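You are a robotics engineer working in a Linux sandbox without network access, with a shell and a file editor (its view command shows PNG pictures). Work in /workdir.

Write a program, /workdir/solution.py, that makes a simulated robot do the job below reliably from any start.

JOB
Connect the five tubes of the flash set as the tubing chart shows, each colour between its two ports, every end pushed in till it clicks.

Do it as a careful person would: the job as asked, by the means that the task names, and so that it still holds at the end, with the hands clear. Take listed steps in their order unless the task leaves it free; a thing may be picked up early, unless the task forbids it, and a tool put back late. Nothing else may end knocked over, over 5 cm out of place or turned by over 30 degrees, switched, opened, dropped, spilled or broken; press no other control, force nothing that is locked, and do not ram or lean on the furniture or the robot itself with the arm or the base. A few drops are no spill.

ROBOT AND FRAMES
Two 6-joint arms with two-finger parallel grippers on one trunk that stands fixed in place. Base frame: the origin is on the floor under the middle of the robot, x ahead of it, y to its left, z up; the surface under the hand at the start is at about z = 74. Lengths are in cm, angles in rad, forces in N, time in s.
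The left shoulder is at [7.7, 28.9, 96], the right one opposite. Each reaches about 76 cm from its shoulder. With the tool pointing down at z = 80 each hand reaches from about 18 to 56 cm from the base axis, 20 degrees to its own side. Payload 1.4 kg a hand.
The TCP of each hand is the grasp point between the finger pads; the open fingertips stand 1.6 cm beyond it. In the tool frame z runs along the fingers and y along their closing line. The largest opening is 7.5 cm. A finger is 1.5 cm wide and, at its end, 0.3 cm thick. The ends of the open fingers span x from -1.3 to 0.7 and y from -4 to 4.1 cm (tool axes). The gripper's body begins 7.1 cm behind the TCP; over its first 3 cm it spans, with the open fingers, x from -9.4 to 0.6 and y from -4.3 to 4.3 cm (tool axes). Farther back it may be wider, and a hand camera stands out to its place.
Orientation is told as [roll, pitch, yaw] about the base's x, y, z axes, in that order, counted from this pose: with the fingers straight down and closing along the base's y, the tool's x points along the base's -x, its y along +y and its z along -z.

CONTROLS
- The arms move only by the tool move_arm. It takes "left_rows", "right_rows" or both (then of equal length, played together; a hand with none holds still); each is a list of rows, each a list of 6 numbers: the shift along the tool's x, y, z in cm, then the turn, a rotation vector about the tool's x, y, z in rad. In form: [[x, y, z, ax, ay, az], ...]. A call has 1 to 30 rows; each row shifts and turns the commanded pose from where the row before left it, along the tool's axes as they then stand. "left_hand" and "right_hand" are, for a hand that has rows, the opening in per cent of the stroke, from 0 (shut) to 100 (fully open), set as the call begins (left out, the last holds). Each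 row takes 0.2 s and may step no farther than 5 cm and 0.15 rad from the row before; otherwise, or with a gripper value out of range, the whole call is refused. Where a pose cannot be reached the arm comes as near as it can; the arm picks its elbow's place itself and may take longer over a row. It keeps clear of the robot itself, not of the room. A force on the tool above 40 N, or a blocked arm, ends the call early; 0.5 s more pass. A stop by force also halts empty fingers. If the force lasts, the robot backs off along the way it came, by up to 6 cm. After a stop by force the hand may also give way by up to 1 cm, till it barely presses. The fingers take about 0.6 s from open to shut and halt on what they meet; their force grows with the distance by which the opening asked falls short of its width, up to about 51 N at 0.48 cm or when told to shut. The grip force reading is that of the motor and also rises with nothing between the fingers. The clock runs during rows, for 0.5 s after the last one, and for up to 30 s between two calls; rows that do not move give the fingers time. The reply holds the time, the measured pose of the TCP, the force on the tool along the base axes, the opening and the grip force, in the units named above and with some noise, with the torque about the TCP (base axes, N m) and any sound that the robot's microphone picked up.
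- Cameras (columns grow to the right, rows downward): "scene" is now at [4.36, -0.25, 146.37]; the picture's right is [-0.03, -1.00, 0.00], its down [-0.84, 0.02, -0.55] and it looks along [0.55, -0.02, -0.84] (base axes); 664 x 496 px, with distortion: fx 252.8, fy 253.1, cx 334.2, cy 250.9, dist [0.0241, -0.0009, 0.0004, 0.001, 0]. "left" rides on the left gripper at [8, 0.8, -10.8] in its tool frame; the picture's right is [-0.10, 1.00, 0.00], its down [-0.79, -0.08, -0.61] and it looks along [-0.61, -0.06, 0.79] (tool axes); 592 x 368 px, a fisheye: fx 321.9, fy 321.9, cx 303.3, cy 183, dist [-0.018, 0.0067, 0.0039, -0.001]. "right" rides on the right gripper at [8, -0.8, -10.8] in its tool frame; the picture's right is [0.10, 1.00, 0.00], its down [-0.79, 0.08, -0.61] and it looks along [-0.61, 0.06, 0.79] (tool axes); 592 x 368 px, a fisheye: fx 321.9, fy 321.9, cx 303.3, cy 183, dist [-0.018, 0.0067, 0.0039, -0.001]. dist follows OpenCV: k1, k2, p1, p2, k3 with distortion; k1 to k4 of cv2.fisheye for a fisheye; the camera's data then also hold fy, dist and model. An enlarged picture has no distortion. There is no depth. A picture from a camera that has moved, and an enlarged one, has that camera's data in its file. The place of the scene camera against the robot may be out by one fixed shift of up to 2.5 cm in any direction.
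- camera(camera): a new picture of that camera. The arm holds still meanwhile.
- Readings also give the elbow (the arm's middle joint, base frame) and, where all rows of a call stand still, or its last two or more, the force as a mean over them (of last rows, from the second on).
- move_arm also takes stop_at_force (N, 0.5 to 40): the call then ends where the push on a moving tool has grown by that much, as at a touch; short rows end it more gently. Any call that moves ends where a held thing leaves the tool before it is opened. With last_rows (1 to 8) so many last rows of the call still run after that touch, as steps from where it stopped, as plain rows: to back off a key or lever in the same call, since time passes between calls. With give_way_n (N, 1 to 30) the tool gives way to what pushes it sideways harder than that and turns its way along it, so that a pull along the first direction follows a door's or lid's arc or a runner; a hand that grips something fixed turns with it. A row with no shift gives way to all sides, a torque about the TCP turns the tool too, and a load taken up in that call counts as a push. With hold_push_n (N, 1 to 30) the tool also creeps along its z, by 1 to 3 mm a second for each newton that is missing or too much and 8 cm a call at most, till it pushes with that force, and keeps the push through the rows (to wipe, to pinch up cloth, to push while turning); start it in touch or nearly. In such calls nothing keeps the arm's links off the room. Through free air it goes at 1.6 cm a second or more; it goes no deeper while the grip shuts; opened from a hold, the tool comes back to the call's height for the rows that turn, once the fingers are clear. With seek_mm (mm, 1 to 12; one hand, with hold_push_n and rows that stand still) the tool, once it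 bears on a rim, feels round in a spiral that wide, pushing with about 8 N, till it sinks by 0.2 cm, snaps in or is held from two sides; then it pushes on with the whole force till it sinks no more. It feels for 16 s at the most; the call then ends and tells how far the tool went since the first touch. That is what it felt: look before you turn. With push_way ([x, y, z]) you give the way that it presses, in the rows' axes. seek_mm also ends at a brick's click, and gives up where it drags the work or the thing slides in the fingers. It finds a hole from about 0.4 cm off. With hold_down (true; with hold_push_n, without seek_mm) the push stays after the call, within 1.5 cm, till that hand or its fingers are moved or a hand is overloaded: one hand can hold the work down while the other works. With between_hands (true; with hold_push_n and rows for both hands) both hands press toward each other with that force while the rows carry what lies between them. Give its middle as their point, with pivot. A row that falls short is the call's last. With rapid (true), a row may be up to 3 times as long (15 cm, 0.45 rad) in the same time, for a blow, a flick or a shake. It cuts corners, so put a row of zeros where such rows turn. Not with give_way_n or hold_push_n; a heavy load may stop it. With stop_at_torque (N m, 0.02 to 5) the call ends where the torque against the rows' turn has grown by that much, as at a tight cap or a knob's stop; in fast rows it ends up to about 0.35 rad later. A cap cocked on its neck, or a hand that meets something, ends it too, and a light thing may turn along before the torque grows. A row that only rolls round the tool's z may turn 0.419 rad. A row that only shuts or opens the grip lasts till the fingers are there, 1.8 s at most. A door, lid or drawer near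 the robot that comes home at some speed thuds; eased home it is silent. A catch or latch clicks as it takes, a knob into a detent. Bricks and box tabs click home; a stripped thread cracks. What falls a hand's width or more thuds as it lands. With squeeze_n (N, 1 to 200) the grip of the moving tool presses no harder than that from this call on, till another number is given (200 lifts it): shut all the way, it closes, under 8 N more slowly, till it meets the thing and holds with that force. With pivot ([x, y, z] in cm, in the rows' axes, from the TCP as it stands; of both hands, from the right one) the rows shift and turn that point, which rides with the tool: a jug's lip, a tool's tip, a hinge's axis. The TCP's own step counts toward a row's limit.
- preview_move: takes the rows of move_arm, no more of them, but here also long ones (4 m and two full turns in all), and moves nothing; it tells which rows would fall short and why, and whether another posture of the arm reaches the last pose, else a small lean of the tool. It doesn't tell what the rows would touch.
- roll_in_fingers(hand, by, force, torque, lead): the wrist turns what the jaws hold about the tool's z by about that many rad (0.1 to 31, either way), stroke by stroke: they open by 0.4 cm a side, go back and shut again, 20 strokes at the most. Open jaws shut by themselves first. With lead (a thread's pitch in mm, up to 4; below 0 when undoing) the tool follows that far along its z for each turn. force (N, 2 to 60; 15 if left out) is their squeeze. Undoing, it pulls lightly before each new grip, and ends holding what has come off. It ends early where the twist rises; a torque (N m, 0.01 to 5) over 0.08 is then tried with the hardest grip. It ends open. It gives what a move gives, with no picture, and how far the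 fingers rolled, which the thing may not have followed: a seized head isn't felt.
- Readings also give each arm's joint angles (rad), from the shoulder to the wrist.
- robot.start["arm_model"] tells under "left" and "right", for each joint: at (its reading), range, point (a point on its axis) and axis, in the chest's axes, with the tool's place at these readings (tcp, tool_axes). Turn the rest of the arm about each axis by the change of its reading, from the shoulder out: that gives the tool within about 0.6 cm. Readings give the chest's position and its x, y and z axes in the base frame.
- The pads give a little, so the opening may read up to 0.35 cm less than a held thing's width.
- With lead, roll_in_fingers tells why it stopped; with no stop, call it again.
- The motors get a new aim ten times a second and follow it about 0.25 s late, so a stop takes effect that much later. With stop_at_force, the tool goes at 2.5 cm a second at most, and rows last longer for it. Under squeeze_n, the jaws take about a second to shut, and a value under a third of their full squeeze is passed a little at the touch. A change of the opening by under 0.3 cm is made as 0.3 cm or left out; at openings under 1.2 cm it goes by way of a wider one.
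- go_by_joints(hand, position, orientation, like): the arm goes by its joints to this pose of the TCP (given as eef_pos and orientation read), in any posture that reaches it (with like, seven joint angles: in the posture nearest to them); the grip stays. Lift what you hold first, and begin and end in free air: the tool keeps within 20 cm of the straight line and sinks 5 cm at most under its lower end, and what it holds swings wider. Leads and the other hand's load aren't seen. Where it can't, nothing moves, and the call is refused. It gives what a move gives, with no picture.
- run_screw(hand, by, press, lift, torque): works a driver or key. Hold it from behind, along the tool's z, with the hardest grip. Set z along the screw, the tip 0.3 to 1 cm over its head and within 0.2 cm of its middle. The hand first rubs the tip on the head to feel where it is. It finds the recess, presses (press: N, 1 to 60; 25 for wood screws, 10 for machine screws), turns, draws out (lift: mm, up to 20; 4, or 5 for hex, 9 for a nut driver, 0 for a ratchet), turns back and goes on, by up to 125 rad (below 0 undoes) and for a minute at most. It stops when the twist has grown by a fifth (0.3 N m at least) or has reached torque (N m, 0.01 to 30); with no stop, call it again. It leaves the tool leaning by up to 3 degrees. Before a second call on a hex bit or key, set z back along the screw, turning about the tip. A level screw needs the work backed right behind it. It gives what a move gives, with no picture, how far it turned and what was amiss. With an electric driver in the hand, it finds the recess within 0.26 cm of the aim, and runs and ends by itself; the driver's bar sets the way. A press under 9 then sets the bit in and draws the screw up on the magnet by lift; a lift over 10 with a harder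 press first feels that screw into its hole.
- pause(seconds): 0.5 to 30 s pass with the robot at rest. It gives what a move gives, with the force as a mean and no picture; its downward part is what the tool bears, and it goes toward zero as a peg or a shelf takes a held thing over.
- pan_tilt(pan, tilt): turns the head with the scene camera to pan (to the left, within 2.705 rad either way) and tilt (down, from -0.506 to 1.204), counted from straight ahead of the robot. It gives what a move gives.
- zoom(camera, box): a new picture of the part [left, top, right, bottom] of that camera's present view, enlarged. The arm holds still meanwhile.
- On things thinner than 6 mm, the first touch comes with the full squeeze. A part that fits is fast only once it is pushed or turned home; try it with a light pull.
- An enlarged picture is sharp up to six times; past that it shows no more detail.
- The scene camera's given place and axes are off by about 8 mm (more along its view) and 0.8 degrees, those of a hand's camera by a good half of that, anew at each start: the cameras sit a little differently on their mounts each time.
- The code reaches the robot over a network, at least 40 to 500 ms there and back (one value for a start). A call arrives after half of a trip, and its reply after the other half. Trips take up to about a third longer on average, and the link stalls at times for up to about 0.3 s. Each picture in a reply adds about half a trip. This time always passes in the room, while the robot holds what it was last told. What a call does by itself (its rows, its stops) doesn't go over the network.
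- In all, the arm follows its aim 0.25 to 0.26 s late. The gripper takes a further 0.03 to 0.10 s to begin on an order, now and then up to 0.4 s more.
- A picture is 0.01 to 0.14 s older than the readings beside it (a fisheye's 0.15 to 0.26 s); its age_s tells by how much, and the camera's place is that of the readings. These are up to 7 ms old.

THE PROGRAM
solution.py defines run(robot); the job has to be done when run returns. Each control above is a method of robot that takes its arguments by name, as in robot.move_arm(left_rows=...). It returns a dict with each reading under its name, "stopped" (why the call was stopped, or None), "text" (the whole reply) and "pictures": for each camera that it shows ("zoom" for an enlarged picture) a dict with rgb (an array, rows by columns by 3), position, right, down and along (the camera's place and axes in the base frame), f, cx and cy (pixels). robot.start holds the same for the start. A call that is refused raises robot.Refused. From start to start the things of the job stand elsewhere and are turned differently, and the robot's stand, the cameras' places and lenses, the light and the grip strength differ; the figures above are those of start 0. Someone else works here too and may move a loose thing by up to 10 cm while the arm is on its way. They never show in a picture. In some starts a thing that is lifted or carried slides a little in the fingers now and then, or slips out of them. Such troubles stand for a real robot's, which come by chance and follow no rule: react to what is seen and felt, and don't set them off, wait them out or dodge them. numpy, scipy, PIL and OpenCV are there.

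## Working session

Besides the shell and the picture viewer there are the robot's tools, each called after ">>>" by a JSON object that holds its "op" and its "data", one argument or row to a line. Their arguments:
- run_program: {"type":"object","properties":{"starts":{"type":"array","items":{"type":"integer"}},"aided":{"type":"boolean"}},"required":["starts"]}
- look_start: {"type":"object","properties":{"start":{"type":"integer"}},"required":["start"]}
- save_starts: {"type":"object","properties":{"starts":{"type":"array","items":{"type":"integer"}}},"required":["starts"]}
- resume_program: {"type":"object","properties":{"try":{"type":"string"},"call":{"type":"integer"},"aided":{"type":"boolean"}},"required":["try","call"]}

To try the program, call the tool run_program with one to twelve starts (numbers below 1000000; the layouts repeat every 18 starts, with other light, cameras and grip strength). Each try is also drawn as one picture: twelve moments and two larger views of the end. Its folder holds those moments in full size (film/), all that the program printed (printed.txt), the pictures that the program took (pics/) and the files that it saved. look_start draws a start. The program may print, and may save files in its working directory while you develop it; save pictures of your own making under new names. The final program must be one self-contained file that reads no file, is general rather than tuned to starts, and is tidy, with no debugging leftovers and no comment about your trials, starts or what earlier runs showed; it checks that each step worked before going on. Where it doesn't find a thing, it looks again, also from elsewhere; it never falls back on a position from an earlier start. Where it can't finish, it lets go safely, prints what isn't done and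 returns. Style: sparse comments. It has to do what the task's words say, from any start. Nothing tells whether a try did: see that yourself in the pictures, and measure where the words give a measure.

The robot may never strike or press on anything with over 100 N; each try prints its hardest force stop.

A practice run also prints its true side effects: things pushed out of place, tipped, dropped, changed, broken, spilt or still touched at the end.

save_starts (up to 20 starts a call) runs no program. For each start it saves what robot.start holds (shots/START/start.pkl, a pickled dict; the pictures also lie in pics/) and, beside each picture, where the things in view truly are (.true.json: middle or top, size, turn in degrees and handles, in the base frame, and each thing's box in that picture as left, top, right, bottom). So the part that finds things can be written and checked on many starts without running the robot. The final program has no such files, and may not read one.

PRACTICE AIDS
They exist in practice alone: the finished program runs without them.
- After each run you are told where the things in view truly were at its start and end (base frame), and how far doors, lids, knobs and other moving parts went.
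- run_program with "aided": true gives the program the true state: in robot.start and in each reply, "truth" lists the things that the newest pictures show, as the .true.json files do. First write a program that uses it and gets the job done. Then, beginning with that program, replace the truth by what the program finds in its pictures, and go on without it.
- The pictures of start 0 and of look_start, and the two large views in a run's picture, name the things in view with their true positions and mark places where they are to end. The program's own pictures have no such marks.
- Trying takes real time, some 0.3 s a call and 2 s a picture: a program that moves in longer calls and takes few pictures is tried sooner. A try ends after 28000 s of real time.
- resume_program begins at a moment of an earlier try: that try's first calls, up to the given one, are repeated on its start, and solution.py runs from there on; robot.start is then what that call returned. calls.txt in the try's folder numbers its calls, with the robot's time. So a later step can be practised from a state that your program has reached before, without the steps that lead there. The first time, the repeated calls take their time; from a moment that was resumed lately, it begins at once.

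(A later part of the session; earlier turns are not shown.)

View /workdir/tmp/m.png

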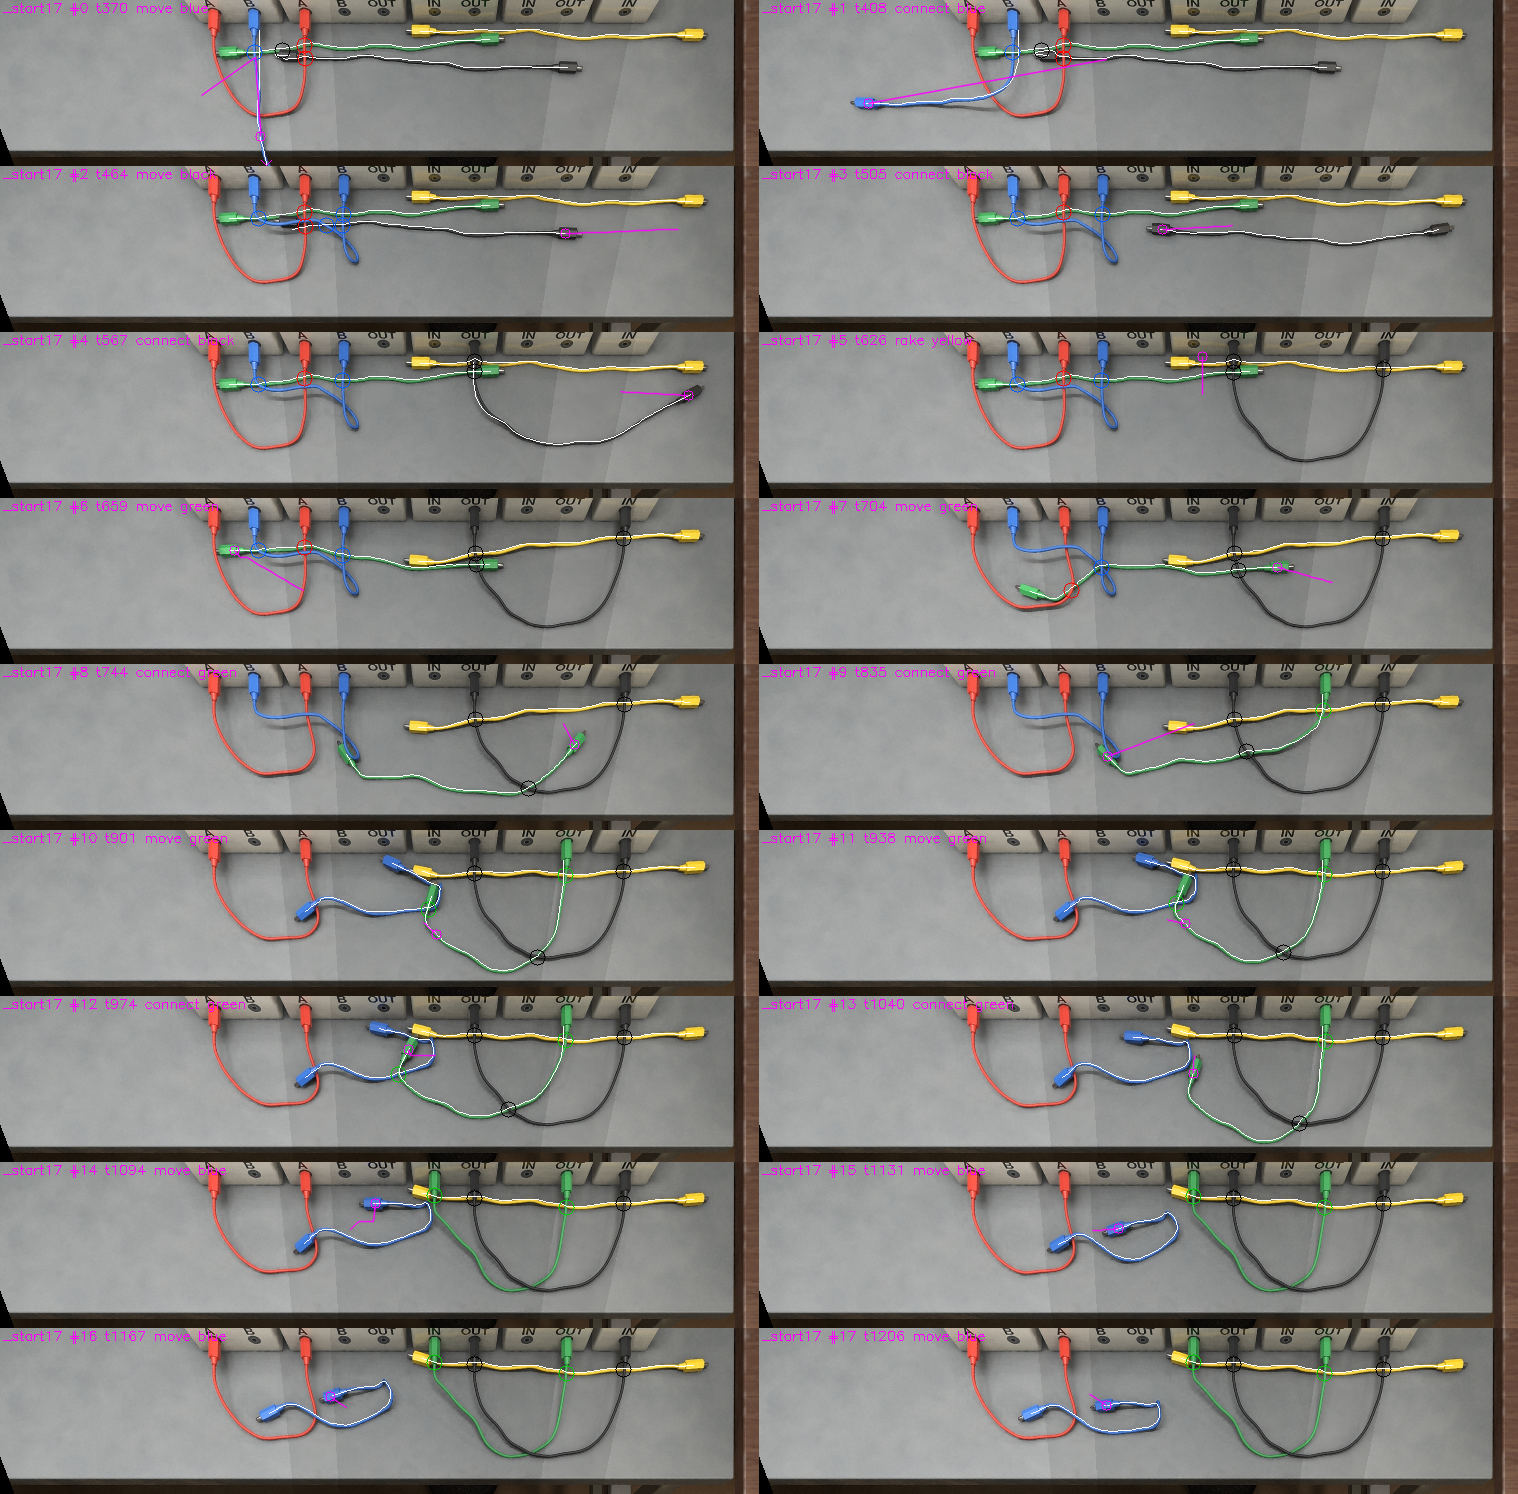

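```bash
cd /workdir && wc -l core.py scene.py plan.py job.py && cat plan.py
```

```text
  606 core.py
  342 scene.py
  437 plan.py
  304 job.py
 1689 total
from scene import *

TILT, STEEP, BEHIND, OPEN, LOW = 0.7, 0.2, 0.3, 2.3, 1.8
LINKS, LEFTMOST, STEP_COST = 20, 30, 3.0
AHEAD = np.eye(6)[0]


def hand_points():
    """Points on the shut hand in the tool's frame, and the way that each goes as the fingers open."""
    levels = [-7.1, -5.4, -4.8, -3.8, -2.1, -0.9, 0.3, 1.6]
    fronts, thicknesses = [-9.5, -9.5, -7.6, -5.6, -3.6, -2.3, -1.0, -0.1], [2.3, 2.3, 1.9, 1.4, 0.9, 0.7, 0.5, 0.3]
    slices = []
    for z in np.linspace(levels[0], levels[-1], 12):
        front, thickness = np.interp(z, levels, fronts), np.interp(z, levels, thicknesses)
        slices.append(grid(np.linspace(front, TIP[0], 2 - int(0.7 * front)), [-thickness, thickness], [z]))
    fingers = np.vstack(slices)
    housing = np.vstack([grid(np.linspace(-9.5, 0.6, 4), np.linspace(-4.3, 4.3, 3), [-7.1, -10.1]),
                         grid(np.linspace(3.5, 10, 3), [-2.6, 2.6], [-10.6, -13.6])])
    return np.vstack([fingers, housing]), np.vstack([np.sign(fingers) * Y, 0 * housing])


HAND, OPENING = hand_points()


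def pose_at(spots, z, yaw, tilt, lean=0.0):
    return stack(np.real(spots), np.imag(spots), z, wrap(yaw), tilt, lean)


def port_pose(port, back=0.0):
    return vec(-BODY - BEHIND - back, PORTS[port], PORT_Z - 0.5, 0, TILT, 0)


def width_at(behind):
    return np.where(behind < BODY, 2 * RADIUS, 0.5)


def at_front(spots):
    return (spots.imag < MODULES[0][0] + 0.4) & (spots.imag > MODULES[-1][1] + 0.4)


def route(starts, ends):
    """Poses from start to end that keep off the set's front on the way."""
    paths = np.linspace(starts, ends, 12, axis=-2)
    paths[..., 1:-1, 0] = np.minimum(paths[..., 1:-1, 0], -5.5)
    return paths


def drag(shapes, behind, paths, anchored, gripped=True):
    """Where tubes slide, step by step, as a point behind the first plug of each is carried along its path.

    A tube is a chain of links with springy, sticky joints, and rubs on the bench."""
    behind = np.broadcast_to(behind, len(shapes))[:, None]
    link = np.abs(np.diff(shapes)).mean(1, keepdims=True)
    arc = link * np.arange(LINKS + 1)
    lever = np.clip(np.c_[arc, behind][:, :, None] - arc[:, None, :-1], 0, link[:, None])
    lever = lever[:, :-1] - lever[:, -1:]
    held = np.arange(LINKS) == np.clip(behind // link, 0, LINKS - 1)
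    clamp = 1e4 * held * gripped + 1e4 * anchored * np.eye(LINKS)[-1]
    weight, stiff = link * np.r_[12, np.ones(LINKS - 1), 12], np.r_[100, np.ones(LINKS - 3), 100]
    spring, joints = 1140 * stiff / link, np.diff(np.eye(LINKS), axis=0)
    angles = first = before = np.unwrap(np.angle(np.diff(shapes)))
    course = [shapes]
    for pose in paths.transpose(1, 0, 2)[1:]:
        aim = first + held * (pose[:, 3:4] - paths[:, 0, 3:4])
        before, angles = angles, 1.5 * angles - 0.5 * before
        for _ in range(3):
            ways = towards(angles)
            slip = flat(pose)[:, None] + np.einsum("bij,bj->bi", lever, ways) - course[-1]
            rub = weight / (np.abs(slip) + 0.003) + 300 * anchored * np.eye(LINKS + 1)[-1]
            bend = np.diff(angles - before)
            stick = 68 * stiff / (np.abs(bend) + 0.004)
            curve = ((lever.transpose(0, 2, 1) * rub[:, None]) @ lever * np.cos(angles[:, None] - angles[:, :, None])
                     + (joints.T * (stick + spring)[:, None]) @ joints + clamp[:, None] * np.eye(LINKS))
            slope = ((np.einsum("bi,bij->bj", rub * slip, lever) / ways).imag + clamp * (angles - aim)
                     + (stick * bend + spring * np.diff(angles)) @ joints)
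            angles = angles - np.clip(np.linalg.solve(curve, slope[..., None])[..., 0], -0.4, 0.4)
        course.append(flat(pose)[:, None] + np.einsum("bij,bj->bi", lever, towards(angles)))
    return np.array(course)


def released(shapes, anchored):
    """The shapes that tubes spring back to when the hand lets go."""
    far_ends = np.repeat(pose_at(shapes[:, -1:], 0, 0, 0), 5, 1)
    return drag(shapes[:, ::-1], 0, far_ends, False, anchored)[-1, :, ::-1]


def burial(colour, spots):
    """How badly a tube would be caught under the finished arc of this colour: worst where the arc lies low, and at the set."""
    left, right = [PORTS[port] for port in CHART[colour]]
    radius = (left - right) / 2
    legs = (LENGTHS[colour] - np.pi * radius) / 2 + 1
    on_arc = np.abs(np.hypot(np.minimum(spots.real + legs, 0), spots.imag - right - radius) - radius) < 1.3
    return (on_arc * (1.5 + 10 * ramp(spots.real, -8, -14)**2 + 4 * ramp(spots.real, -3.5, -2))).max()


@dataclass
class Step:
    """The hand takes a tube so far behind a plug's middle, where it heads towards yaw, and follows the path."""
    cost: float
    kind: str
    arm: Arm
    colour: str
    port: str
    behind: float
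    yaw: float
    path: np.ndarray


class Planner:
    """Knows the room that the hands have, and picks the next step."""

    def __init__(self, arms, edges):
        self.arms, self.edges = arms, edges
        self.layout, self.tries, self.misses = None, Counter(), []
        self.random = np.random.default_rng(0)

    def inside(self, spots):
        """How far spots are from the bench's edges."""
        return np.min([spots.real - self.edges[0], spots.imag - self.edges[1], LEFTMOST - spots.imag], 0)

    def room(self, poses, gap, bulk=0.9):
        """The least distance from the set, the plugs in it and what stands near, as the hand comes down to a pose."""
        p, R = frame(poses)
        x, y, z = np.moveaxis(p[..., None] + R @ (HAND + gap / 2 * OPENING).T, -2, 0)
        beside = np.maximum(y - MODULES[0][0], MODULES[-1][1] - y)
        housing = np.maximum(np.maximum(-x, z - SET_TOP), beside)
        nook = np.minimum(np.minimum(beside, 27 - y), np.maximum(10 - x, 16 - y))
        apart = np.minimum(housing, np.maximum(2.5 - x, nook) + 2 * (z > 12))
        over = np.minimum(x + 4.5, 0)**2 + np.maximum(z - PORT_Z, 0)**2
        for port in self.layout.filled:
            apart = np.minimum(apart, np.sqrt(over + (y - PORTS[port])**2) - bulk)
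        return apart.min(-1)

    def fits(self, arm, poses, gap):
        return arm.reaches(poses) & arm.reaches(raised(poses, CLEAR), 0.04) & (self.room(poses, gap) > 0.35)

    def lifted(self, arm, paths, heights=(4.5, 6.5, 9)):
        """Each path at the lowest height that the hand can follow it at, and whether there is one."""
        paths, left = paths.copy(), np.abs(paths[:, -1, 3] - paths[:, 0, 3]) < 2.2
        found = np.zeros(len(paths), bool)
        for z in heights:
            if left.any():
                paths[left, :, 2] = z
                inner = paths[left, 1:-1]
                found[left] = (arm.reaches(inner, 0.03) & (self.room(inner, 1.4) > 0.5)).all(1)
                left &= ~found
        return paths, found

    def serving(self, port):
        """The arms that can push a plug into this port, each with a small cost for how far it has to stretch."""
        return [(arm, 0.02 * abs(PORTS[port] - arm.side * 30 + arm.rig.calibration.x[1])) for arm in self.arms
                if arm.reaches(port_pose(port, -1.2)) and arm.reaches(raised(port_pose(port), CLEAR), 0.04)]

    def seatings(self):
        """Pushes on plugs that are in their ports but not home."""
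        for colour, ports in CHART.items():
            for port in ports:
                out = self.layout.filled.get(port, 0)
                if out > PROUD and self.tries["seat", port] < 3:
                    for arm, stretch in self.serving(port):
                        cost = stretch + (-999 if out > 0.35 else 999)
                        yield Step(cost, "seat", arm, colour, port, BEHIND, 0, port_pose(port, out)[None])

    def urgency(self, tube, unfinished):
        """A tube waits for those that lie on it. One that is begun, near the edge or wholly under the ports
        goes first, then one that will bury few others."""
        below = sum(burial(tube.colour, other.spots) for other in unfinished if other is not tube)
        above = {colour for _, colour in tube.covers} & {other.colour for other in unfinished}
        ends = tube.spots[[0, -1]]
        at_edge = ramp(self.inside(ends).min(), 3.5, 1.5)
        under_ports = (ramp(ends.real, -4, -2.5) * at_front(ends)).min()
        return (15 if tube.anchored else 16 * under_ports - below) + 25 * at_edge - 40 * len(above)

    def attempt(self, step):
        """What counts as trying the same thing again."""
        if step.kind in ("connect", "seat"):
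            return step.kind, step.port
        return "move", step.colour, any(port in self.layout.filled for port in CHART[step.colour])

    def choose(self):
        unfinished = [tube for tube in self.layout.tubes if tube.from_loose_ends()]
        best = min(self.seatings(), key=lambda step: step.cost, default=None)
        for tube in sorted(unfinished, key=lambda tube: -self.urgency(tube, unfinished)):
            urgency = 2 * self.urgency(tube, unfinished)
            step = Options(self, tube).best(best.cost + urgency if best else np.inf)
            if step:
                print(f" {tube.colour[:3]}:{step.kind[:4]} {step.cost:.1f}-{urgency:.0f}", end="")  # DBG
                step.cost -= urgency
                best = step
        if best:
            self.tries[self.attempt(best)] += 1
        return best


class End:
    """A tube as seen from a loose end, with the port for that end first."""

    def __init__(self, tube, ports):
        self.tube, self.ports, self.plug = tube, ports, tube.ends[0]
        self.length = np.abs(np.diff(tube.spots)).sum()
        self.shape = self.spots(np.linspace(0, self.length, LINKS + 1))

    def spots(self, behind):
        return np.interp(behind, np.linspace(0, self.length, len(self.tube.spots)), self.tube.spots)

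    def slack(self, behind, paths):
        """How much longer the tube is than the straight way from the hand to the far plug, if that is in its port."""
        boot = upright(self.shape[-1] - BOOT, PORT_Z)
        return self.length - BOOT - behind[:, None] - np.linalg.norm(paths[..., :3] - boot, axis=-1)

    def holds(self, on_plug, reach):
        """Places to take the tube by: how far behind the plug's middle, the spots, and the headings there."""
        behind = np.arange(BOOT + 1, min(reach, self.length - (11 if self.tube.anchored else 3)))
        spots, yaws = self.spots(behind), np.angle(self.spots(behind - 0.8) - self.spots(behind + 0.8))
        if not self.plug:
            return behind, spots, yaws
        on_plug = np.array(on_plug, float)
        return np.r_[on_plug, behind], np.r_[self.plug.at(-on_plug), spots], np.r_[0 * on_plug + self.plug.yaw, yaws]


class Options:
    """Weighs what can be done with one tube, by its own cost and by how it leaves the tube lying."""

    def __init__(self, planner, tube):
        self.planner, self.colour, self.anchored = planner, tube.colour, tube.anchored
        others = {other.colour: other for other in planner.layout.tubes if other is not tube}
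        self.others = cKDTree(upright(np.concatenate([[99], *[other.outline() for other in others.values()]]), 0))
        self.covers = np.full((1, 17), 99j)
        for spot, colour in tube.covers:
            line = others[colour].spots
            self.covers = np.vstack([self.covers, line.take(np.abs(line - spot).argmin() + np.arange(-16, 17, 2), mode="clip")])
        self.ends = []
        for side in tube.from_loose_ends():
            left = side.ends[1] == CHART[self.colour][1] if self.anchored else side.spots[0].imag > side.spots[-1].imag
            self.ends.append(End(side, CHART[self.colour][::1 if left else -1]))
        self.dithering = 1.5 * planner.tries["move", self.colour, self.anchored]

    def taken(self, spots, within=0.45):
        """How surely each spot lies on another tube."""
        return ramp(self.others.query(upright(spots, 0))[0], within, 0.15)

    def crowding(self, spots, yaws, behind, within=0.45):
        """The cost of other tubes under the fingers or, worse, along between them, and of having missed there before."""
        lengthwise, sideways = np.linspace(-0.8, 0.8, 5)[:, None], vec(0.1, 0.45, 0.8)
        half, ways = width_at(behind)[..., None, None] / 2, towards(yaws)[:, None, None]
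        cost = 4.0 * (np.abs(spots[:, None] - np.array(self.planner.misses)) < 2.5).sum(1)
        for strip in (half + sideways, -half - sideways, 0.25 * (sideways - 0.45)):
            share = self.taken(spots[:, None, None] + ways * (lengthwise + 1j * strip), within).max(2).mean(1)
            cost += 10 * share + 22 * share**3
        return cost

    def snagging(self, shapes, behind, starts, ends):
        """The cost of lifting a tube that lies on this one with its plug, or of doubling back round one."""
        nosed = np.c_[shapes[:, 0] + BODY * towards(np.angle(shapes[:, 0] - shapes[:, 1])), shapes]
        apart = np.abs(nosed[..., None, None] - self.covers).min(1)
        crossings = self.covers[np.arange(len(self.covers)), apart.argmin(-1)]
        out, back = starts[:, None] - crossings, np.reshape(ends, (-1, 1)) - crossings
        lifting = ramp(np.abs(out), 3.6, 2.4) * (np.reshape(behind, (-1, 1)) < BODY)
        doubling = ramp((back * towards(-np.angle(out))).real, -1, -15)
        return (ramp(apart.min(-1), 1.8, 1.2) * (0.5 + 12 * lifting + 8 * doubling)).sum(1)

    def hazard(self, course, paths):
        """The cost of coming near the bench's edges, of running into the set or other tubes, and of sharp bends."""
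        doubt = 0.05 + 0.1 * (self.covers[:, 8].real < -11).any()
        inside = self.planner.inside(course) - np.minimum(doubt * np.abs(course - course[0]), 2.5)
        short = np.maximum(np.r_[4.5, np.full(LINKS - 1, 2), 4.5] - inside, 0).max(2)
        jam = np.clip(course.real + 1, 0, None) * at_front(course)
        bends = np.abs(np.diff(np.unwrap(np.angle(np.diff(course)))))
        kink = (bends - np.maximum(bends[0].max(-1, keepdims=True), 0.42)).clip(0).max((0, 2))
        slides = np.diff(course, axis=0) * towards(-np.angle(np.gradient(course[1:], axis=2)))
        slides *= ramp(np.abs(course - flat(paths).T[..., None])[1:], 4, 9)
        sweeps = np.abs(slides.imag)
        rams = 2 * np.maximum(slides.real[..., [0, -1]] * (-1, 1), 0)
        sweeps[..., [0, -1]] = 2 * sweeps[..., [0, -1]] + rams
        rubbing = 0.3 * (sweeps * self.taken(course[1:], 1.1)).sum((0, 2)) + 0.1 * rams.sum((0, 2))
        return 0.4 * (short.max(0)**2 + short[-1]**2) + 1.2 * jam.max((0, 2)) + 25 * kink + rubbing

    @staticmethod
    def turn_left(shapes, ports, anchored):
        """How far the first plug has to be turned to point at its port, with the tube in a plain arc."""
        angles = np.unwrap(np.angle(np.diff(shapes)))
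        if anchored:
            return np.abs(angles[:, -1] - angles[:, 0] - np.pi * np.sign(PORTS[ports[0]] - PORTS[ports[1]]))
        return np.abs(wrap(angles[:, 0] + np.pi))

    def sequel(self, shapes, ports):
        """The cost of what becomes of the rest of the tube as its first end is connected."""
        starts = pose_at(shapes[:, 0], 0, np.angle(shapes[:, 0] - shapes[:, 1]), TILT)
        home = np.broadcast_to(port_pose(ports[0], -BEHIND), (len(shapes), 1, 6))
        paths = np.hstack([route(starts, home[:, 0] - 4 * AHEAD), home - 2 * AHEAD, home])
        course = drag(shapes, 0, paths, False)
        return self.hazard(course, paths) + self.outlook(course[-1, :, ::-1], ports[::-1], True)

    def outlook(self, shapes, ports, anchored):
        """The likely cost of finishing the tube from these shapes, with or without moving it first."""
        offset = shapes.imag.mean(1) - (PORTS[ports[0]] + PORTS[ports[1]]) / 2
        later = STEP_COST * (2 - anchored) + 4 + self.dithering + 0.15 * np.abs(offset)
        sides, costs = [(shapes, ports), (shapes[:, ::-1], ports[::-1])][:2 - anchored], []
        for side, (port, other) in sides:
            spots, yaws = side[:, 0], np.angle(side[:, 0] - side[:, 1])
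            turn = self.turn_left(side, (port, other), anchored)
            trouble = (0.5 * self.crowding(spots, yaws, np.array(BEHIND), 1.0)
                       + self.snagging(side, BEHIND, spots, complex(-5, PORTS[port])))
            leading = 1 if anchored else 0.2 + 0.7 * ramp(offset * np.sign(PORTS[other] - PORTS[port]), -10, 10)
            later = later + leading * (0.7 * trouble + turn + 16 * ramp(spots.real, -5, -0.7))
            near = pose_at(spots[:, None] + vec(0.6, 0, 0), 0, yaws[:, None] + vec(0, -0.22, 0.22), TILT)
            fits = np.max([0 * turn, *[self.planner.fits(arm, near, OPEN).mean(1) for arm, _ in self.planner.serving(port)]], 0)
            costs.append(trouble + 9 * (1 - fits)**2 + 99 * (fits == 0) + 40 * ramp(turn, 1.9, 2.5))
        for (side, its_ports), cost in zip(sides, costs):
            worth = cost < later
            if worth.any() and not anchored:
                cost[worth] += self.sequel(side[worth], its_ports)
            later = np.minimum(later, cost)
        return later

    def aftermath(self, end, behind, paths):
        """The cost of dragging the tube along each path and leaving it there; more if nothing is gained."""
        shapes = np.tile(end.shape, (len(paths), 1))
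        course = drag(shapes, behind, paths, self.anchored)
        course[-1] = released(course[-1], self.anchored)
        before, *after = self.outlook(np.vstack([end.shape, course[-1]]), end.ports, self.anchored)
        slack = end.slack(behind, paths)
        tugging = self.anchored * (np.minimum(slack[:, :1], 2.5) - slack).max(1).clip(0)
        return (self.hazard(course, paths) + self.snagging(shapes, behind, *flat(paths[:, [0, -1]]).T)
                + 40 * tugging + after + 8 * ramp(after - before, -5, 0))

    def connections(self, end):
        if not end.plug:
            return
        port, shape = end.ports[0], end.shape[None]
        behind, spots, yaws = end.holds((0, BEHIND, 0.7), 0)
        costs = (self.crowding(spots, yaws, behind) + vec(2, 0, 0.4) + 3 * (1 - end.plug.score)
                 + self.snagging(shape, behind, spots, complex(-5, PORTS[port]))
                 + 20 * ramp(self.turn_left(shape, end.ports, self.anchored), 2.2, 2.8)
                 + (0 if self.anchored else self.sequel(shape, end.ports)))
        starts = pose_at(spots, 0, yaws, TILT)
        for arm, stretch in self.planner.serving(port):
            paths, found = self.planner.lifted(arm, route(starts, port_pose(port, 4)))
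            for k in np.flatnonzero(found & self.planner.fits(arm, starts, OPEN)):
                yield Step(costs[k] + stretch, "connect", arm, self.colour, port, behind[k], yaws[k], paths[k])

    def grasps(self, arm, end, count):
        """A random draw of ways to take the tube steeply from above, the good ones more often."""
        behind, spots, yaws = end.holds((-0.4, BEHIND, 0.8), end.length / 2 + 8 * self.anchored)
        costs = self.crowding(spots, yaws, behind) + 1.5 * (behind > BODY) + 9 * (self.planner.inside(spots) < 1.3)
        k, flip, leaning = grid(range(len(behind)), [0, 1], [0, 1]).astype(int).T
        hand_yaws = yaws[k] + np.pi * flip
        poses = pose_at(spots[k], 0, hand_yaws, STEEP, -0.2 * leaning * np.sign(np.sin(hand_yaws)))
        fits = np.where(behind[k] < BODY, *[self.planner.fits(arm, poses, gap) for gap in (OPEN, 1.5)])
        fits[1::2] &= ~fits[::2]
        costs = costs[k] + 0.4 * leaning
        odds = fits * np.exp(-costs / 3) / (1 + 2 * np.maximum(behind[k] - 1, 0)**0.5)
        draw = self.planner.random.choice(len(k), count, p=odds / odds.sum()) if fits.any() else []
        return costs[draw], behind[k][draw], yaws[k][draw], poses[draw]

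    def moves(self, end):
        """The best of many random moves. A tube kinks where it is held, so only a plug is carried far."""
        random = self.planner.random
        for arm in self.planner.arms:
            costs, behind, yaws, starts = self.grasps(arm, end, 600)
            spots, n, by_tube = flat(starts), len(starts), behind > BODY
            near = random.uniform(2.5, np.where(by_tube, 9, 14)) * towards(random.uniform(-np.pi, np.pi, n))
            far = random.uniform(-14, -6, n) + 1j * (spots.imag + random.normal(0, 25, n)) - spots
            shifts = np.where(by_tube | (random.random(n) < 0.4), near, far)
            twists = random.normal(0, np.where(by_tube, 0.25, 0.7))
            ends = pose_at(spots + shifts, 0, starts[:, 3] + twists, STEEP)
            sideways = np.abs((shifts * towards(-yaws)).imag)
            costs = (STEP_COST + costs + 0.02 * np.abs(shifts) + 0.4 * np.abs(twists)
                     + by_tube * (0.15 * np.abs(shifts) + 0.1 * sideways**2 + 2 * np.abs(twists)))
            keep = (self.planner.inside(flat(ends)) > 3) & (ends[:, 0] < -3) & (np.abs(shifts) > 2.5)
            keep = np.flatnonzero(keep & self.planner.fits(arm, ends, OPEN))
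            paths, found = self.planner.lifted(arm, route(starts[keep], ends[keep]))
            low, clear = self.planner.lifted(arm, paths, [LOW])
            track = np.linspace(spots[keep], flat(ends[keep]), 40).T
            clear &= ~(self.taken(track, 1.6) * (track.real > -10))[:, 4:].any(1)
            paths[clear] = low[clear]
            costs[keep] += 3 * (by_tube[keep] & ~clear)
            keep, paths = keep[found | clear], paths[found | clear]
            if len(keep):
                costs = costs[keep] + self.aftermath(end, behind[keep], paths)
                k = costs.argmin()
                yield Step(costs[k], "move", arm, self.colour, end.ports[0], behind[keep][k], yaws[keep][k], paths[k])

    def rakes(self, end):
        """Strokes of the shut fingers that draw the tube away from the set's front."""
        behind, spots, yaws = end.holds((), end.length / 2 + 8 * self.anchored)
        k, side, stop = grid(np.flatnonzero(spots.real > -3.2), [-1, 1], [-3, -4.5, -6]).T
        k = k.astype(int)
        starts = stack(np.minimum(spots.real[k] + 1.1, -0.45), spots.imag[k], 0, side * np.pi / 2, 0.1, -side * 0.4)
        paths = np.linspace(starts, np.c_[stop, starts[:, 1:]], 6, axis=1)
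        for arm in self.planner.arms if len(k) else []:
            fits = ((self.planner.room(paths, 0, 1.5) > 0.1) & arm.reaches(paths)).all(1) & arm.reaches(raised(starts, CLEAR))
            fits &= stop < starts[:, 0] - 2
            if fits.any():
                i, strokes = k[fits], paths[fits]
                dragged = strokes - (strokes[:, :1] - pose_at(spots[i, None], 0, 0, 0)) * AHEAD
                costs = (STEP_COST + 1.5 + 3 * np.maximum(spots.real[i] + 1.5, 0) + self.aftermath(end, behind[i], dragged)
                         + 8 * self.taken(flat(dragged), 1.0).max(1))
                j = costs.argmin()
                yield Step(costs[j], "rake", arm, self.colour, end.ports[0], behind[i][j], yaws[i][j], strokes[j])

    def hauls(self, end):
        """Lifts an end that hangs over the edge back onto the bench, and lays the tube down in a quarter circle."""
        planner, random, unseen = self.planner, self.planner.random, max(LENGTHS[self.colour] - end.length, 0)
        for arm in planner.arms:
            costs, behind, yaws, starts = self.grasps(arm, end, 1500)
            n, free, radius = len(starts), behind + unseen, (end.length - behind - BOOT) * 2 / np.pi
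            side = random.choice([-1, 1], n)
            headings = side * random.uniform(1.1, 1.5, n)
            tops = random.uniform(-11, -5, n) + 1j * (starts[:, 1] + side * random.uniform(0, 9, n))
            tops = pose_at(tops, free * random.uniform(0.6, 1.0, n), starts[:, 3] + wrap(headings - yaws), STEEP)
            ends = end.shape[-1] - BOOT + radius * (1j * side - 0.85) if self.anchored else flat(tops)
            ends, lifts = pose_at(ends, LOW, tops[:, 3], STEEP), (starts + tops) / 2
            paths = np.linspace([raised(starts, LOW), lifts, tops], [lifts, tops, ends], 4, False).transpose(2, 1, 0, 3)
            paths = np.hstack([paths.reshape(n, 12, 6), ends[:, None]])
            fits = (arm.reaches(paths, 0.03) & (planner.room(paths, 1.5) > 0.35)).all(1) & planner.fits(arm, ends, OPEN)
            fits &= (np.abs(tops - starts)[:, 3] < 2.2) & (end.slack(behind, paths)[:, 2:].min(1) > 2 if self.anchored else True)
            plugs = flat(ends) + free * towards(headings)
            costs = (costs + 0.4 * behind + 2 * np.maximum(free + 4 - np.hypot(planner.inside(flat(tops)), tops[:, 2]), 0)
                     + np.maximum(6 - planner.inside(plugs), 0)**2 + 2 * np.maximum(plugs.real + 4, 0)
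                     + 0.2 * np.abs(plugs.imag - PORTS[end.ports[0]]))
            if fits.any():
                k = np.where(fits, costs, np.inf).argmin()
                yield Step(costs[k], "move", arm, self.colour, end.ports[0], behind[k], yaws[k], paths[k])

    def best(self, limit):
        """The cheapest step that costs less than the limit; what was tried before costs more."""
        hanging = [end for end in self.ends if not end.plug and self.planner.inside(end.shape[0]) < 1.5]
        offers = [(0, self.connections), (STEP_COST, self.moves), (STEP_COST + 1.5, self.rakes)]
        best = None
        for least, offer in [(0, self.hauls)] if hanging else offers:
            for end in hanging or self.ends:
                for step in offer(end) if least < limit else []:
                    step.cost += 1.5 * self.planner.tries[self.planner.attempt(step)]
                    if step.cost < limit:
                        best, limit = step, step.cost
        return best
```

```bash
cd /workdir && cat job.py
```

```text
from plan import *

FRONT_VIEW = [100, 30, 510, 300]


class Job:
    HEAD_AIMS = [(0.0, 1.0), (0.3, 0.95), (-0.3, 0.95), (0.0, 0.8)]
    LOOKS = [(14, -11, 9, 0, 0.6), (10, -10, 9, 0, 0.2), (22, -8, 6, 0, 0.7), (20, -8, 6, -0.8, 0.6),
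             (8, -7, 5, 0, 0.7), (-4, -8, 6, -0.5, 0.5), (2, -9, 6, 0.6, 0.5)]
    PORT_AIMS = [(0, -0.05), (0, -0.24), (-0.17, -0.1), (0.17, -0.1), (0, 0.14)]

    def __init__(self, robot):
        self.rig = Rig(robot)
        self.scene = View(robot.start["pictures"]["scene"])
        self.head_aims = list(self.HEAD_AIMS)
        self.scene_pose, self.planner, self.filled = None, None, set()

    def overview(self):
        boxes = [self.scene.box(grid([27, 60], [y - 22, y + 22], [BENCH_Z])) for y in (40, 0, -40)]
        return [View(self.rig.zoom("scene", box)) for box in boxes]

    def look_elsewhere(self):
        """Turns the head to an aim that it has not had yet."""
        if not self.head_aims:
            raise Halted("nothing more can be seen to do")
        pan, tilt = self.head_aims.pop(0)
        self.rig.call("pan_tilt", pan=pan, tilt=tilt)
        before, self.scene = self.scene, View(self.rig.call("camera", camera="scene")["pictures"]["scene"])
        if self.scene_pose:
            (R, t), back = self.scene_pose, rot(-self.rig.calibration.x[3] * Z)
            prior = self.scene.at(back @ self.scene.R @ before.R.T @ back.T @ R, t + back @ (self.scene.t - before.t))
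            views = [view.at(prior.R, prior.t) for view in self.overview()]
            self.scene_pose = fit_front(views, prior, (0.3, 0.015), (1.0, 0.5, 0.3, 0.15, 0.1))[:2]

    def find_set(self):
        for arm in self.rig.arms:
            arm.park()
        while not (found := locate_set(views := self.overview())):
            self.look_elsewhere()
        origin, yaw, *self.scene_pose = found
        self.rig.calibration = Calibration({a.hand: a.chain for a in self.rig.arms}, origin, yaw)
        plan = Plan([v.at(*self.scene_pose) for v in views], (-30, -90), (0, 30))
        self.planner = Planner(self.rig.arms, plan.bench_edges())

    def calibrate(self, arm):
        """Looks at the set's front from several poses to learn where the hand truly is."""
        calibration, views, readings = self.rig.calibration, [], []
        for y, x, z, yaw, tilt in self.LOOKS:
            pose = vec(x, np.clip(arm.side * y - calibration.x[1], -54, -3), z, arm.side * yaw, tilt, 0)
            if not arm.reaches(pose) or z < CLEAR and not calibration.sightings_of(arm.hand):
                continue
            if views:
                arm.move(pose, rest=2)
            else:
                arm.reach_out(pose, STROKE)
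            views.append(arm.look(FRONT_VIEW))
            readings.append(arm.reading())
            self.sight(arm, views[-1], readings[-1], 3.0 if calibration.sightings_of(arm.hand) else 6.0)
        if len(calibration.sightings_of(arm.hand)) < 3:
            raise Halted(f"the {arm.hand} hand's camera does not see the ports")
        shift = find_fingertips(views, arm.sense("finger_gap"))
        if np.linalg.norm(arm.shift + shift) > 2:
            raise Halted(f"the {arm.hand} hand's camera does not see the fingertips")
        arm.shift = arm.shift + shift
        calibration.sightings = [s for s in calibration.sightings if s[0] != arm.hand]
        for view, reading in zip(views, readings):
            self.sight(arm, view.at(*arm.mount()), reading, 3.0)
        print(arm.hand, len(calibration.sightings_of(arm.hand)), len(views), arm.shift, calibration.x[:4], self.planner.edges)  # DBG

    def sight(self, arm, view, reading, reach):
        """Adds what a hand's picture shows of the set's front to the calibration."""
        p, R = self.rig.calibration.true_pose(arm.hand, *reading)
        R, t, information, count = sight_front(view.at(R @ view.R, p + R @ view.t), reach, (reach / 3, 0.05))
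        if count > 40:
            self.rig.calibration.add(arm.hand, reading, (view.R, view.t), R, t, information)

    def tip_error(self, arm):
        """How far the fingertips are seen to be from where the calibration puts them."""
        view = arm.look(FRONT_VIEW)
        prior = arm.in_set(view)
        R, t, information, count = fit_front([prior], prior, (0.35, 0.03))
        if count < 40:
            return np.zeros(3)
        self.rig.calibration.add(arm.hand, arm.reading(), arm.mount(), R, t, information)
        return t + R @ view.R.T @ (TIP - view.t) - arm.tip()

    def survey(self):
        plan = Plan([v.at(*self.scene_pose) for v in self.overview()], (-22, -78), (10, 36))
        self.planner.layout = layout = Layout(plan, self.planner.edges, self.filled)
        print(*[f"({p} gone)" for p in self.filled - set(layout.filled)], *[f"({p} out {o:.2f})" for p, o in layout.filled.items() if o > PROUD or p not in self.filled], end="")  # DBG
        self.filled = set(layout.filled)
        print(*[t.colour[:3] + "".join(f"({e.centre.real:.0f},{e.centre.imag:.0f},{np.degrees(e.yaw):.0f})" if isinstance(e, Plug) else "(?)" if e is None else "" for e in t.ends) + "".join("<" + c[:3] for _, c in t.covers) for t in layout.tubes if t.from_loose_ends()]) if 0 else 0  # DBG

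    def look_again(self, arm, step):
        """The shift and turn of the place to be taken from where it was, as the hand's camera sees it."""
        (p, R), spot, way = arm.frame(), flat(step.path[0]), towards(step.yaw)
        view = arm.in_set(arm.look_at(R.T @ (upright(spot, RADIUS) - p), 5))
        plan = Plan([view], step.path[0, :2] - 6, step.path[0, :2] + 6)
        if step.behind < BODY:
            centre = spot + step.behind * way
            pose, score = climb(partial(plan.likeness, step.colour), [centre.real, centre.imag, step.yaw],
                                (0.5, 0.5, 0.1), 7, 300)
            shift, turn = flat(pose) - step.behind * towards(pose[2]) - spot, wrap(pose[2] - step.yaw)
        else:
            sideways = np.linspace(-0.9, 0.9, 19)
            spots = upright(spot + way * (np.linspace(-1, 1, 9) + 1j * sideways[:, None]), 0.25)
            shows = plan.read(plan.tubes[step.colour], on_level(plan.eye, spots, RADIUS)).mean(1)
            shows = ndimage.uniform_filter1d(shows, 5)
            shift, turn, score = 1j * way * sideways[(shows - 0.1 * np.abs(sideways)).argmax()], 0, shows.max()
        print(f" seen {abs(shift):.2f},{turn:.2f}|{score:.2f}", end="")  # DBG
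        if score < 0.5 or abs(shift) > 1.5:
            raise Halted(f"the {step.colour} tube is not where it was")
        return pose_at(shift, 0, turn, 0)

    def close_on(self, arm, step):
        gap = arm.grip(0)
        if not -0.42 < gap - width_at(step.behind) < 0.2:
            print(" gap", gap, end="")  # DBG
            raise Halted(f"the fingers did not close on the {step.colour} tube")

    def take(self, step):
        """Grips the tube and lifts it to the height of its path."""
        arm, pose, gap = step.arm, raised(step.path[0], 0), width_at(step.behind) + 1
        hover = np.r_[pose[:2], 6, pose[3], min(pose[4], 0.45), pose[5]]
        arm.reach_out(hover if self.planner.fits(arm, hover, gap) else raised(pose, CLEAR), gap)
        pose = pose + self.look_again(arm, step)
        if self.planner.room(pose, gap) < 0.1 or not arm.reaches(pose, 0.02):
            raise Halted("there is no room for the hand")
        arm.move(raised(pose, 5), raised(pose, 2.1), step=2, rest=1)
        arm.settle(0.1, 2)
        height = arm.touch_down()
        print(" down", np.round(arm.tip() - pose[:3], 2), f'F{arm.sense("mean force")[2]:.0f}', end="")  # DBG
        if height > 0.95:
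            raise Halted("the fingers landed on something")
        if arm.sense("mean force")[2] > 9:
            arm.nudge(0.12 * Z)
        self.close_on(arm, step)
        return raised(pose, step.path[0, 2])

    def carry(self, arm, poses):
        gap = arm.sense("finger_gap")
        arm.move(*poses, step=2.5, turn=0.12, rest=2)
        if arm.sense("finger_gap") < min(0.6 * gap, gap - 0.08):
            raise Halted("the tube slipped out")

    def put_down(self, arm, gap):
        arm.nudge((0.5 - arm.tip()[2]) * Z, step=0.4, rest=1)
        arm.grip(gap + 0.3)

    def move(self, step):
        self.carry(step.arm, [self.take(step), *step.path[1:], raised(step.path[-1], LOW)])
        self.put_down(step.arm, width_at(step.behind) + 1)

    def rake(self, step):
        arm, start, end = step.arm, step.path[0], step.path[-1]
        arm.reach_out(raised(start, CLEAR) - AHEAD, 0)
        arm.move(raised(start, 2.1) - 0.3 * AHEAD, step=1.5, rest=1)
        arm.goal = raised(start, 2.1)
        arm.settle(0.1, 2)
        arm.goal = raised(end, arm.touch_down())
        print(" down", np.round(arm.tip() - start[:3], 2), arm.sense("mean force"), end="")  # DBG
        arm.nudge((end[0] - start[0]) * X + 0.08 * Z, step=0.6, rest=1)

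    def held(self, arm, step):
        """The nose and the axis of the plug between the fingers, in the hand's frame."""
        axes = attitude(0, TILT).T
        centre = TIP + axes @ vec(step.behind, 0, 0.55)
        view = arm.look_at(centre, 2.2)
        for guess in (0, 0.4, -0.35):
            middle, axis, score = fit_held(view, centre + guess * axes[:, 2], axes)
            print(f" held p{-np.degrees(axis @ axes[:, 2]):.0f}|{score:.2f}", end="")  # DBG
            if score > 0.33:
                return middle + NOSE * axis, axis
        if self.planner.tries[self.planner.attempt(step)] < 3:
            raise Halted("the plug does not show well between the fingers")
        return centre + NOSE * axes[:, 0], axes[:, 0]

    def connect(self, step):
        arm, port, planner = step.arm, step.port, self.planner
        ready = port_pose(port, 4)
        self.carry(arm, [self.take(step), *step.path[1:], ready])
        for dy, dz in self.PORT_AIMS:
            nose, axis = self.held(arm, step)
            level = attitude(0, TILT) @ axis
            tilt = TILT - np.arcsin(level[2])
            pose = vec(0, 0, 0, -np.angle(flat(level)), np.clip(tilt, 0.6, 0.92), 0)
            error = self.tip_error(arm)
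            pose[:3] = vec(-0.5, PORTS[port] + dy, PORT_Z + dz) - attitude(*pose[3:]) @ (nose - TIP) - error
            home = pose + 1.4 * AHEAD
            if abs(tilt - pose[4]) > 0.06 or planner.room(home, 1.3) < 0 or not arm.reaches(home, 0.02):
                raise Halted("the plug sits askew in the fingers")
            arm.move(pose - 0.7 * AHEAD, pose, step=0.8, rest=1)
            arm.settle(0.06)
            entered = self.push(arm, nose, 0.5, 20)
            if self.rig.heard("snap", "click"):
                self.filled.add(port)
                arm.grip(2.6)
                return
            self.carry(arm, [pose - AHEAD, ready])
            if entered:
                break
        raise Halted(f"the {step.colour} plug did not click into {port}")

    def seat(self, step):
        arm, pose = step.arm, step.path[0]
        arm.reach_out(raised(pose, 7) - 2 * AHEAD, OPEN)
        pose = pose - np.r_[self.tip_error(arm), 0, 0, 0]
        arm.move(raised(pose, 5), pose, step=1.2, rest=1)
        arm.settle(0.08)
        self.close_on(arm, step)
        nose = TIP + attitude(0, TILT).T @ vec(BEHIND + NOSE, 0, 0.5)
        self.push(arm, nose, 0, 20 if self.planner.layout.filled[step.port] > 0.35 else 14)
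        arm.grip(2.6)

    def push(self, arm, nose, clearance, most):
        """Pushes the held plug ahead, ever harder till it clicks, and eases off. False if it stays on the rim."""
        (p, R), lag, start = arm.aim, arm.aim[0] - arm.reading()[0], arm.tip()[0]
        ahead = heading(self.rig.calibration.x[3])

        def lean(force, dip=0.0):
            point, turned = p + R @ nose + (arm.tip()[0] - start - 0.025 * force + 0.15) * ahead, rot(-dip * Y) @ R
            arm.press((point - turned @ nose, turned), nose, force * ahead)

        self.rig.sounds.clear()
        arm.drive([(p + (clearance + 0.1) * ahead, R)], step=0.3, rest=1)
        depths = []
        for force, dip in [(2, 0), (5, 0), (8, 0), (11, 0), (13.5, 0), (16, 0), (18, 0), (18, 0.06), (20, 0.06)]:
            if force > most or dip and not clearance or self.rig.heard("snap", "click"):
                break
            lean(force, dip)
            depths.append(arm.tip()[0] - start - clearance)
            if clearance and force == 8 and depths[-1] - depths[0] < 0.27 and depths[-1] < 0.45:
                print(" rim", np.array(depths), end="")  # DBG
                arm.drive([(p + clearance * ahead, R)], step=1.0, rest=1)
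                return False
        print(f" push {len(depths)}:{depths[-1] if depths else 0:.2f}", *self.rig.sounds, end="")  # DBG
        lean(6)
        arm.drive([(arm.reading()[0] + lag, R)], step=0.8, rest=1)
        return True

    def let_go(self, arm):
        """Lays down whatever the hand holds, unless it is in a port, and opens."""
        if arm.goal is None or not arm.shut:
            return
        pose = arm.pose()
        in_port = pose[0] > -1.9 and abs(pose[2] - PORT_Z + 0.5) < 0.6 and abs(pose[3]) < 0.3
        if pose[2] > 1.0 and arm.sense("finger_gap") > 0.08 and not in_port:
            clear = np.r_[min(pose[0], -6.5), pose[1:4], min(pose[4], TILT), pose[5]]
            arm.move(clear, raised(clear, 1.8), step=1, rest=1)
            self.put_down(arm, OPEN)
        else:
            arm.grip(arm.sense("finger_gap") + 1.3)

    def withdraw(self, arm):
        """Frees the hand and parks it."""
        for _ in range(4):
            try:
                self.let_go(arm)
                return arm.park()
            except Halted:
                print("  (withdraw halted)", end="")  # DBG
                with suppress(Halted):
                    arm.grip(OPEN)
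                    arm.nudge(2 * Z - X, step=1, rest=1)
        raise Halted(f"the {arm.hand} arm is caught")

    def perform(self, action, arm, *arguments):
        """Whether the action went through; the arm is parked in either case."""
        try:
            action(*arguments)
            return True
        except Halted as reason:
            print(f"\n  HALTED {str(reason)[:90]}", end="")  # DBG
            return False
        finally:
            self.withdraw(arm)
            print()  # DBG

    def work(self):
        self.find_set()
        for arm in self.rig.arms:
            if not any(self.perform(self.calibrate, arm, arm) for _ in range(3)):
                raise Halted(f"the {arm.hand} hand could not be located")
        self.survey()
        for _ in range(60):
            if not self.planner.layout.undone():
                return
            step = self.planner.choose()
            if step is None:
                self.look_elsewhere()
            else:
                print(f"\n[{self.rig.state['time_s']:.0f}] {step.arm.hand[0]} {step.kind} {step.colour} b{step.behind:.1f}", step.path[0, [0, 1, 3]].round(1), step.port if step.kind in ("connect", "seat") else step.path[-1, [0, 1, 3, 2]].round(1), end="")  # DBG
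                done = self.perform(getattr(self, step.kind), step.arm, step)
                self.planner.misses = [] if done else [*self.planner.misses, flat(step.path[0])]
            self.survey()

    def run(self):
        try:
            self.work()
        except Halted as reason:
            print(f"Stopped: {reason}.")
        layout = self.planner and self.planner.layout
        undone = layout.undone() if layout else list(PORTS)
        print(f"Not done, no plug is home in: {', '.join(undone)}." if undone else "All five tubes are connected.")
```

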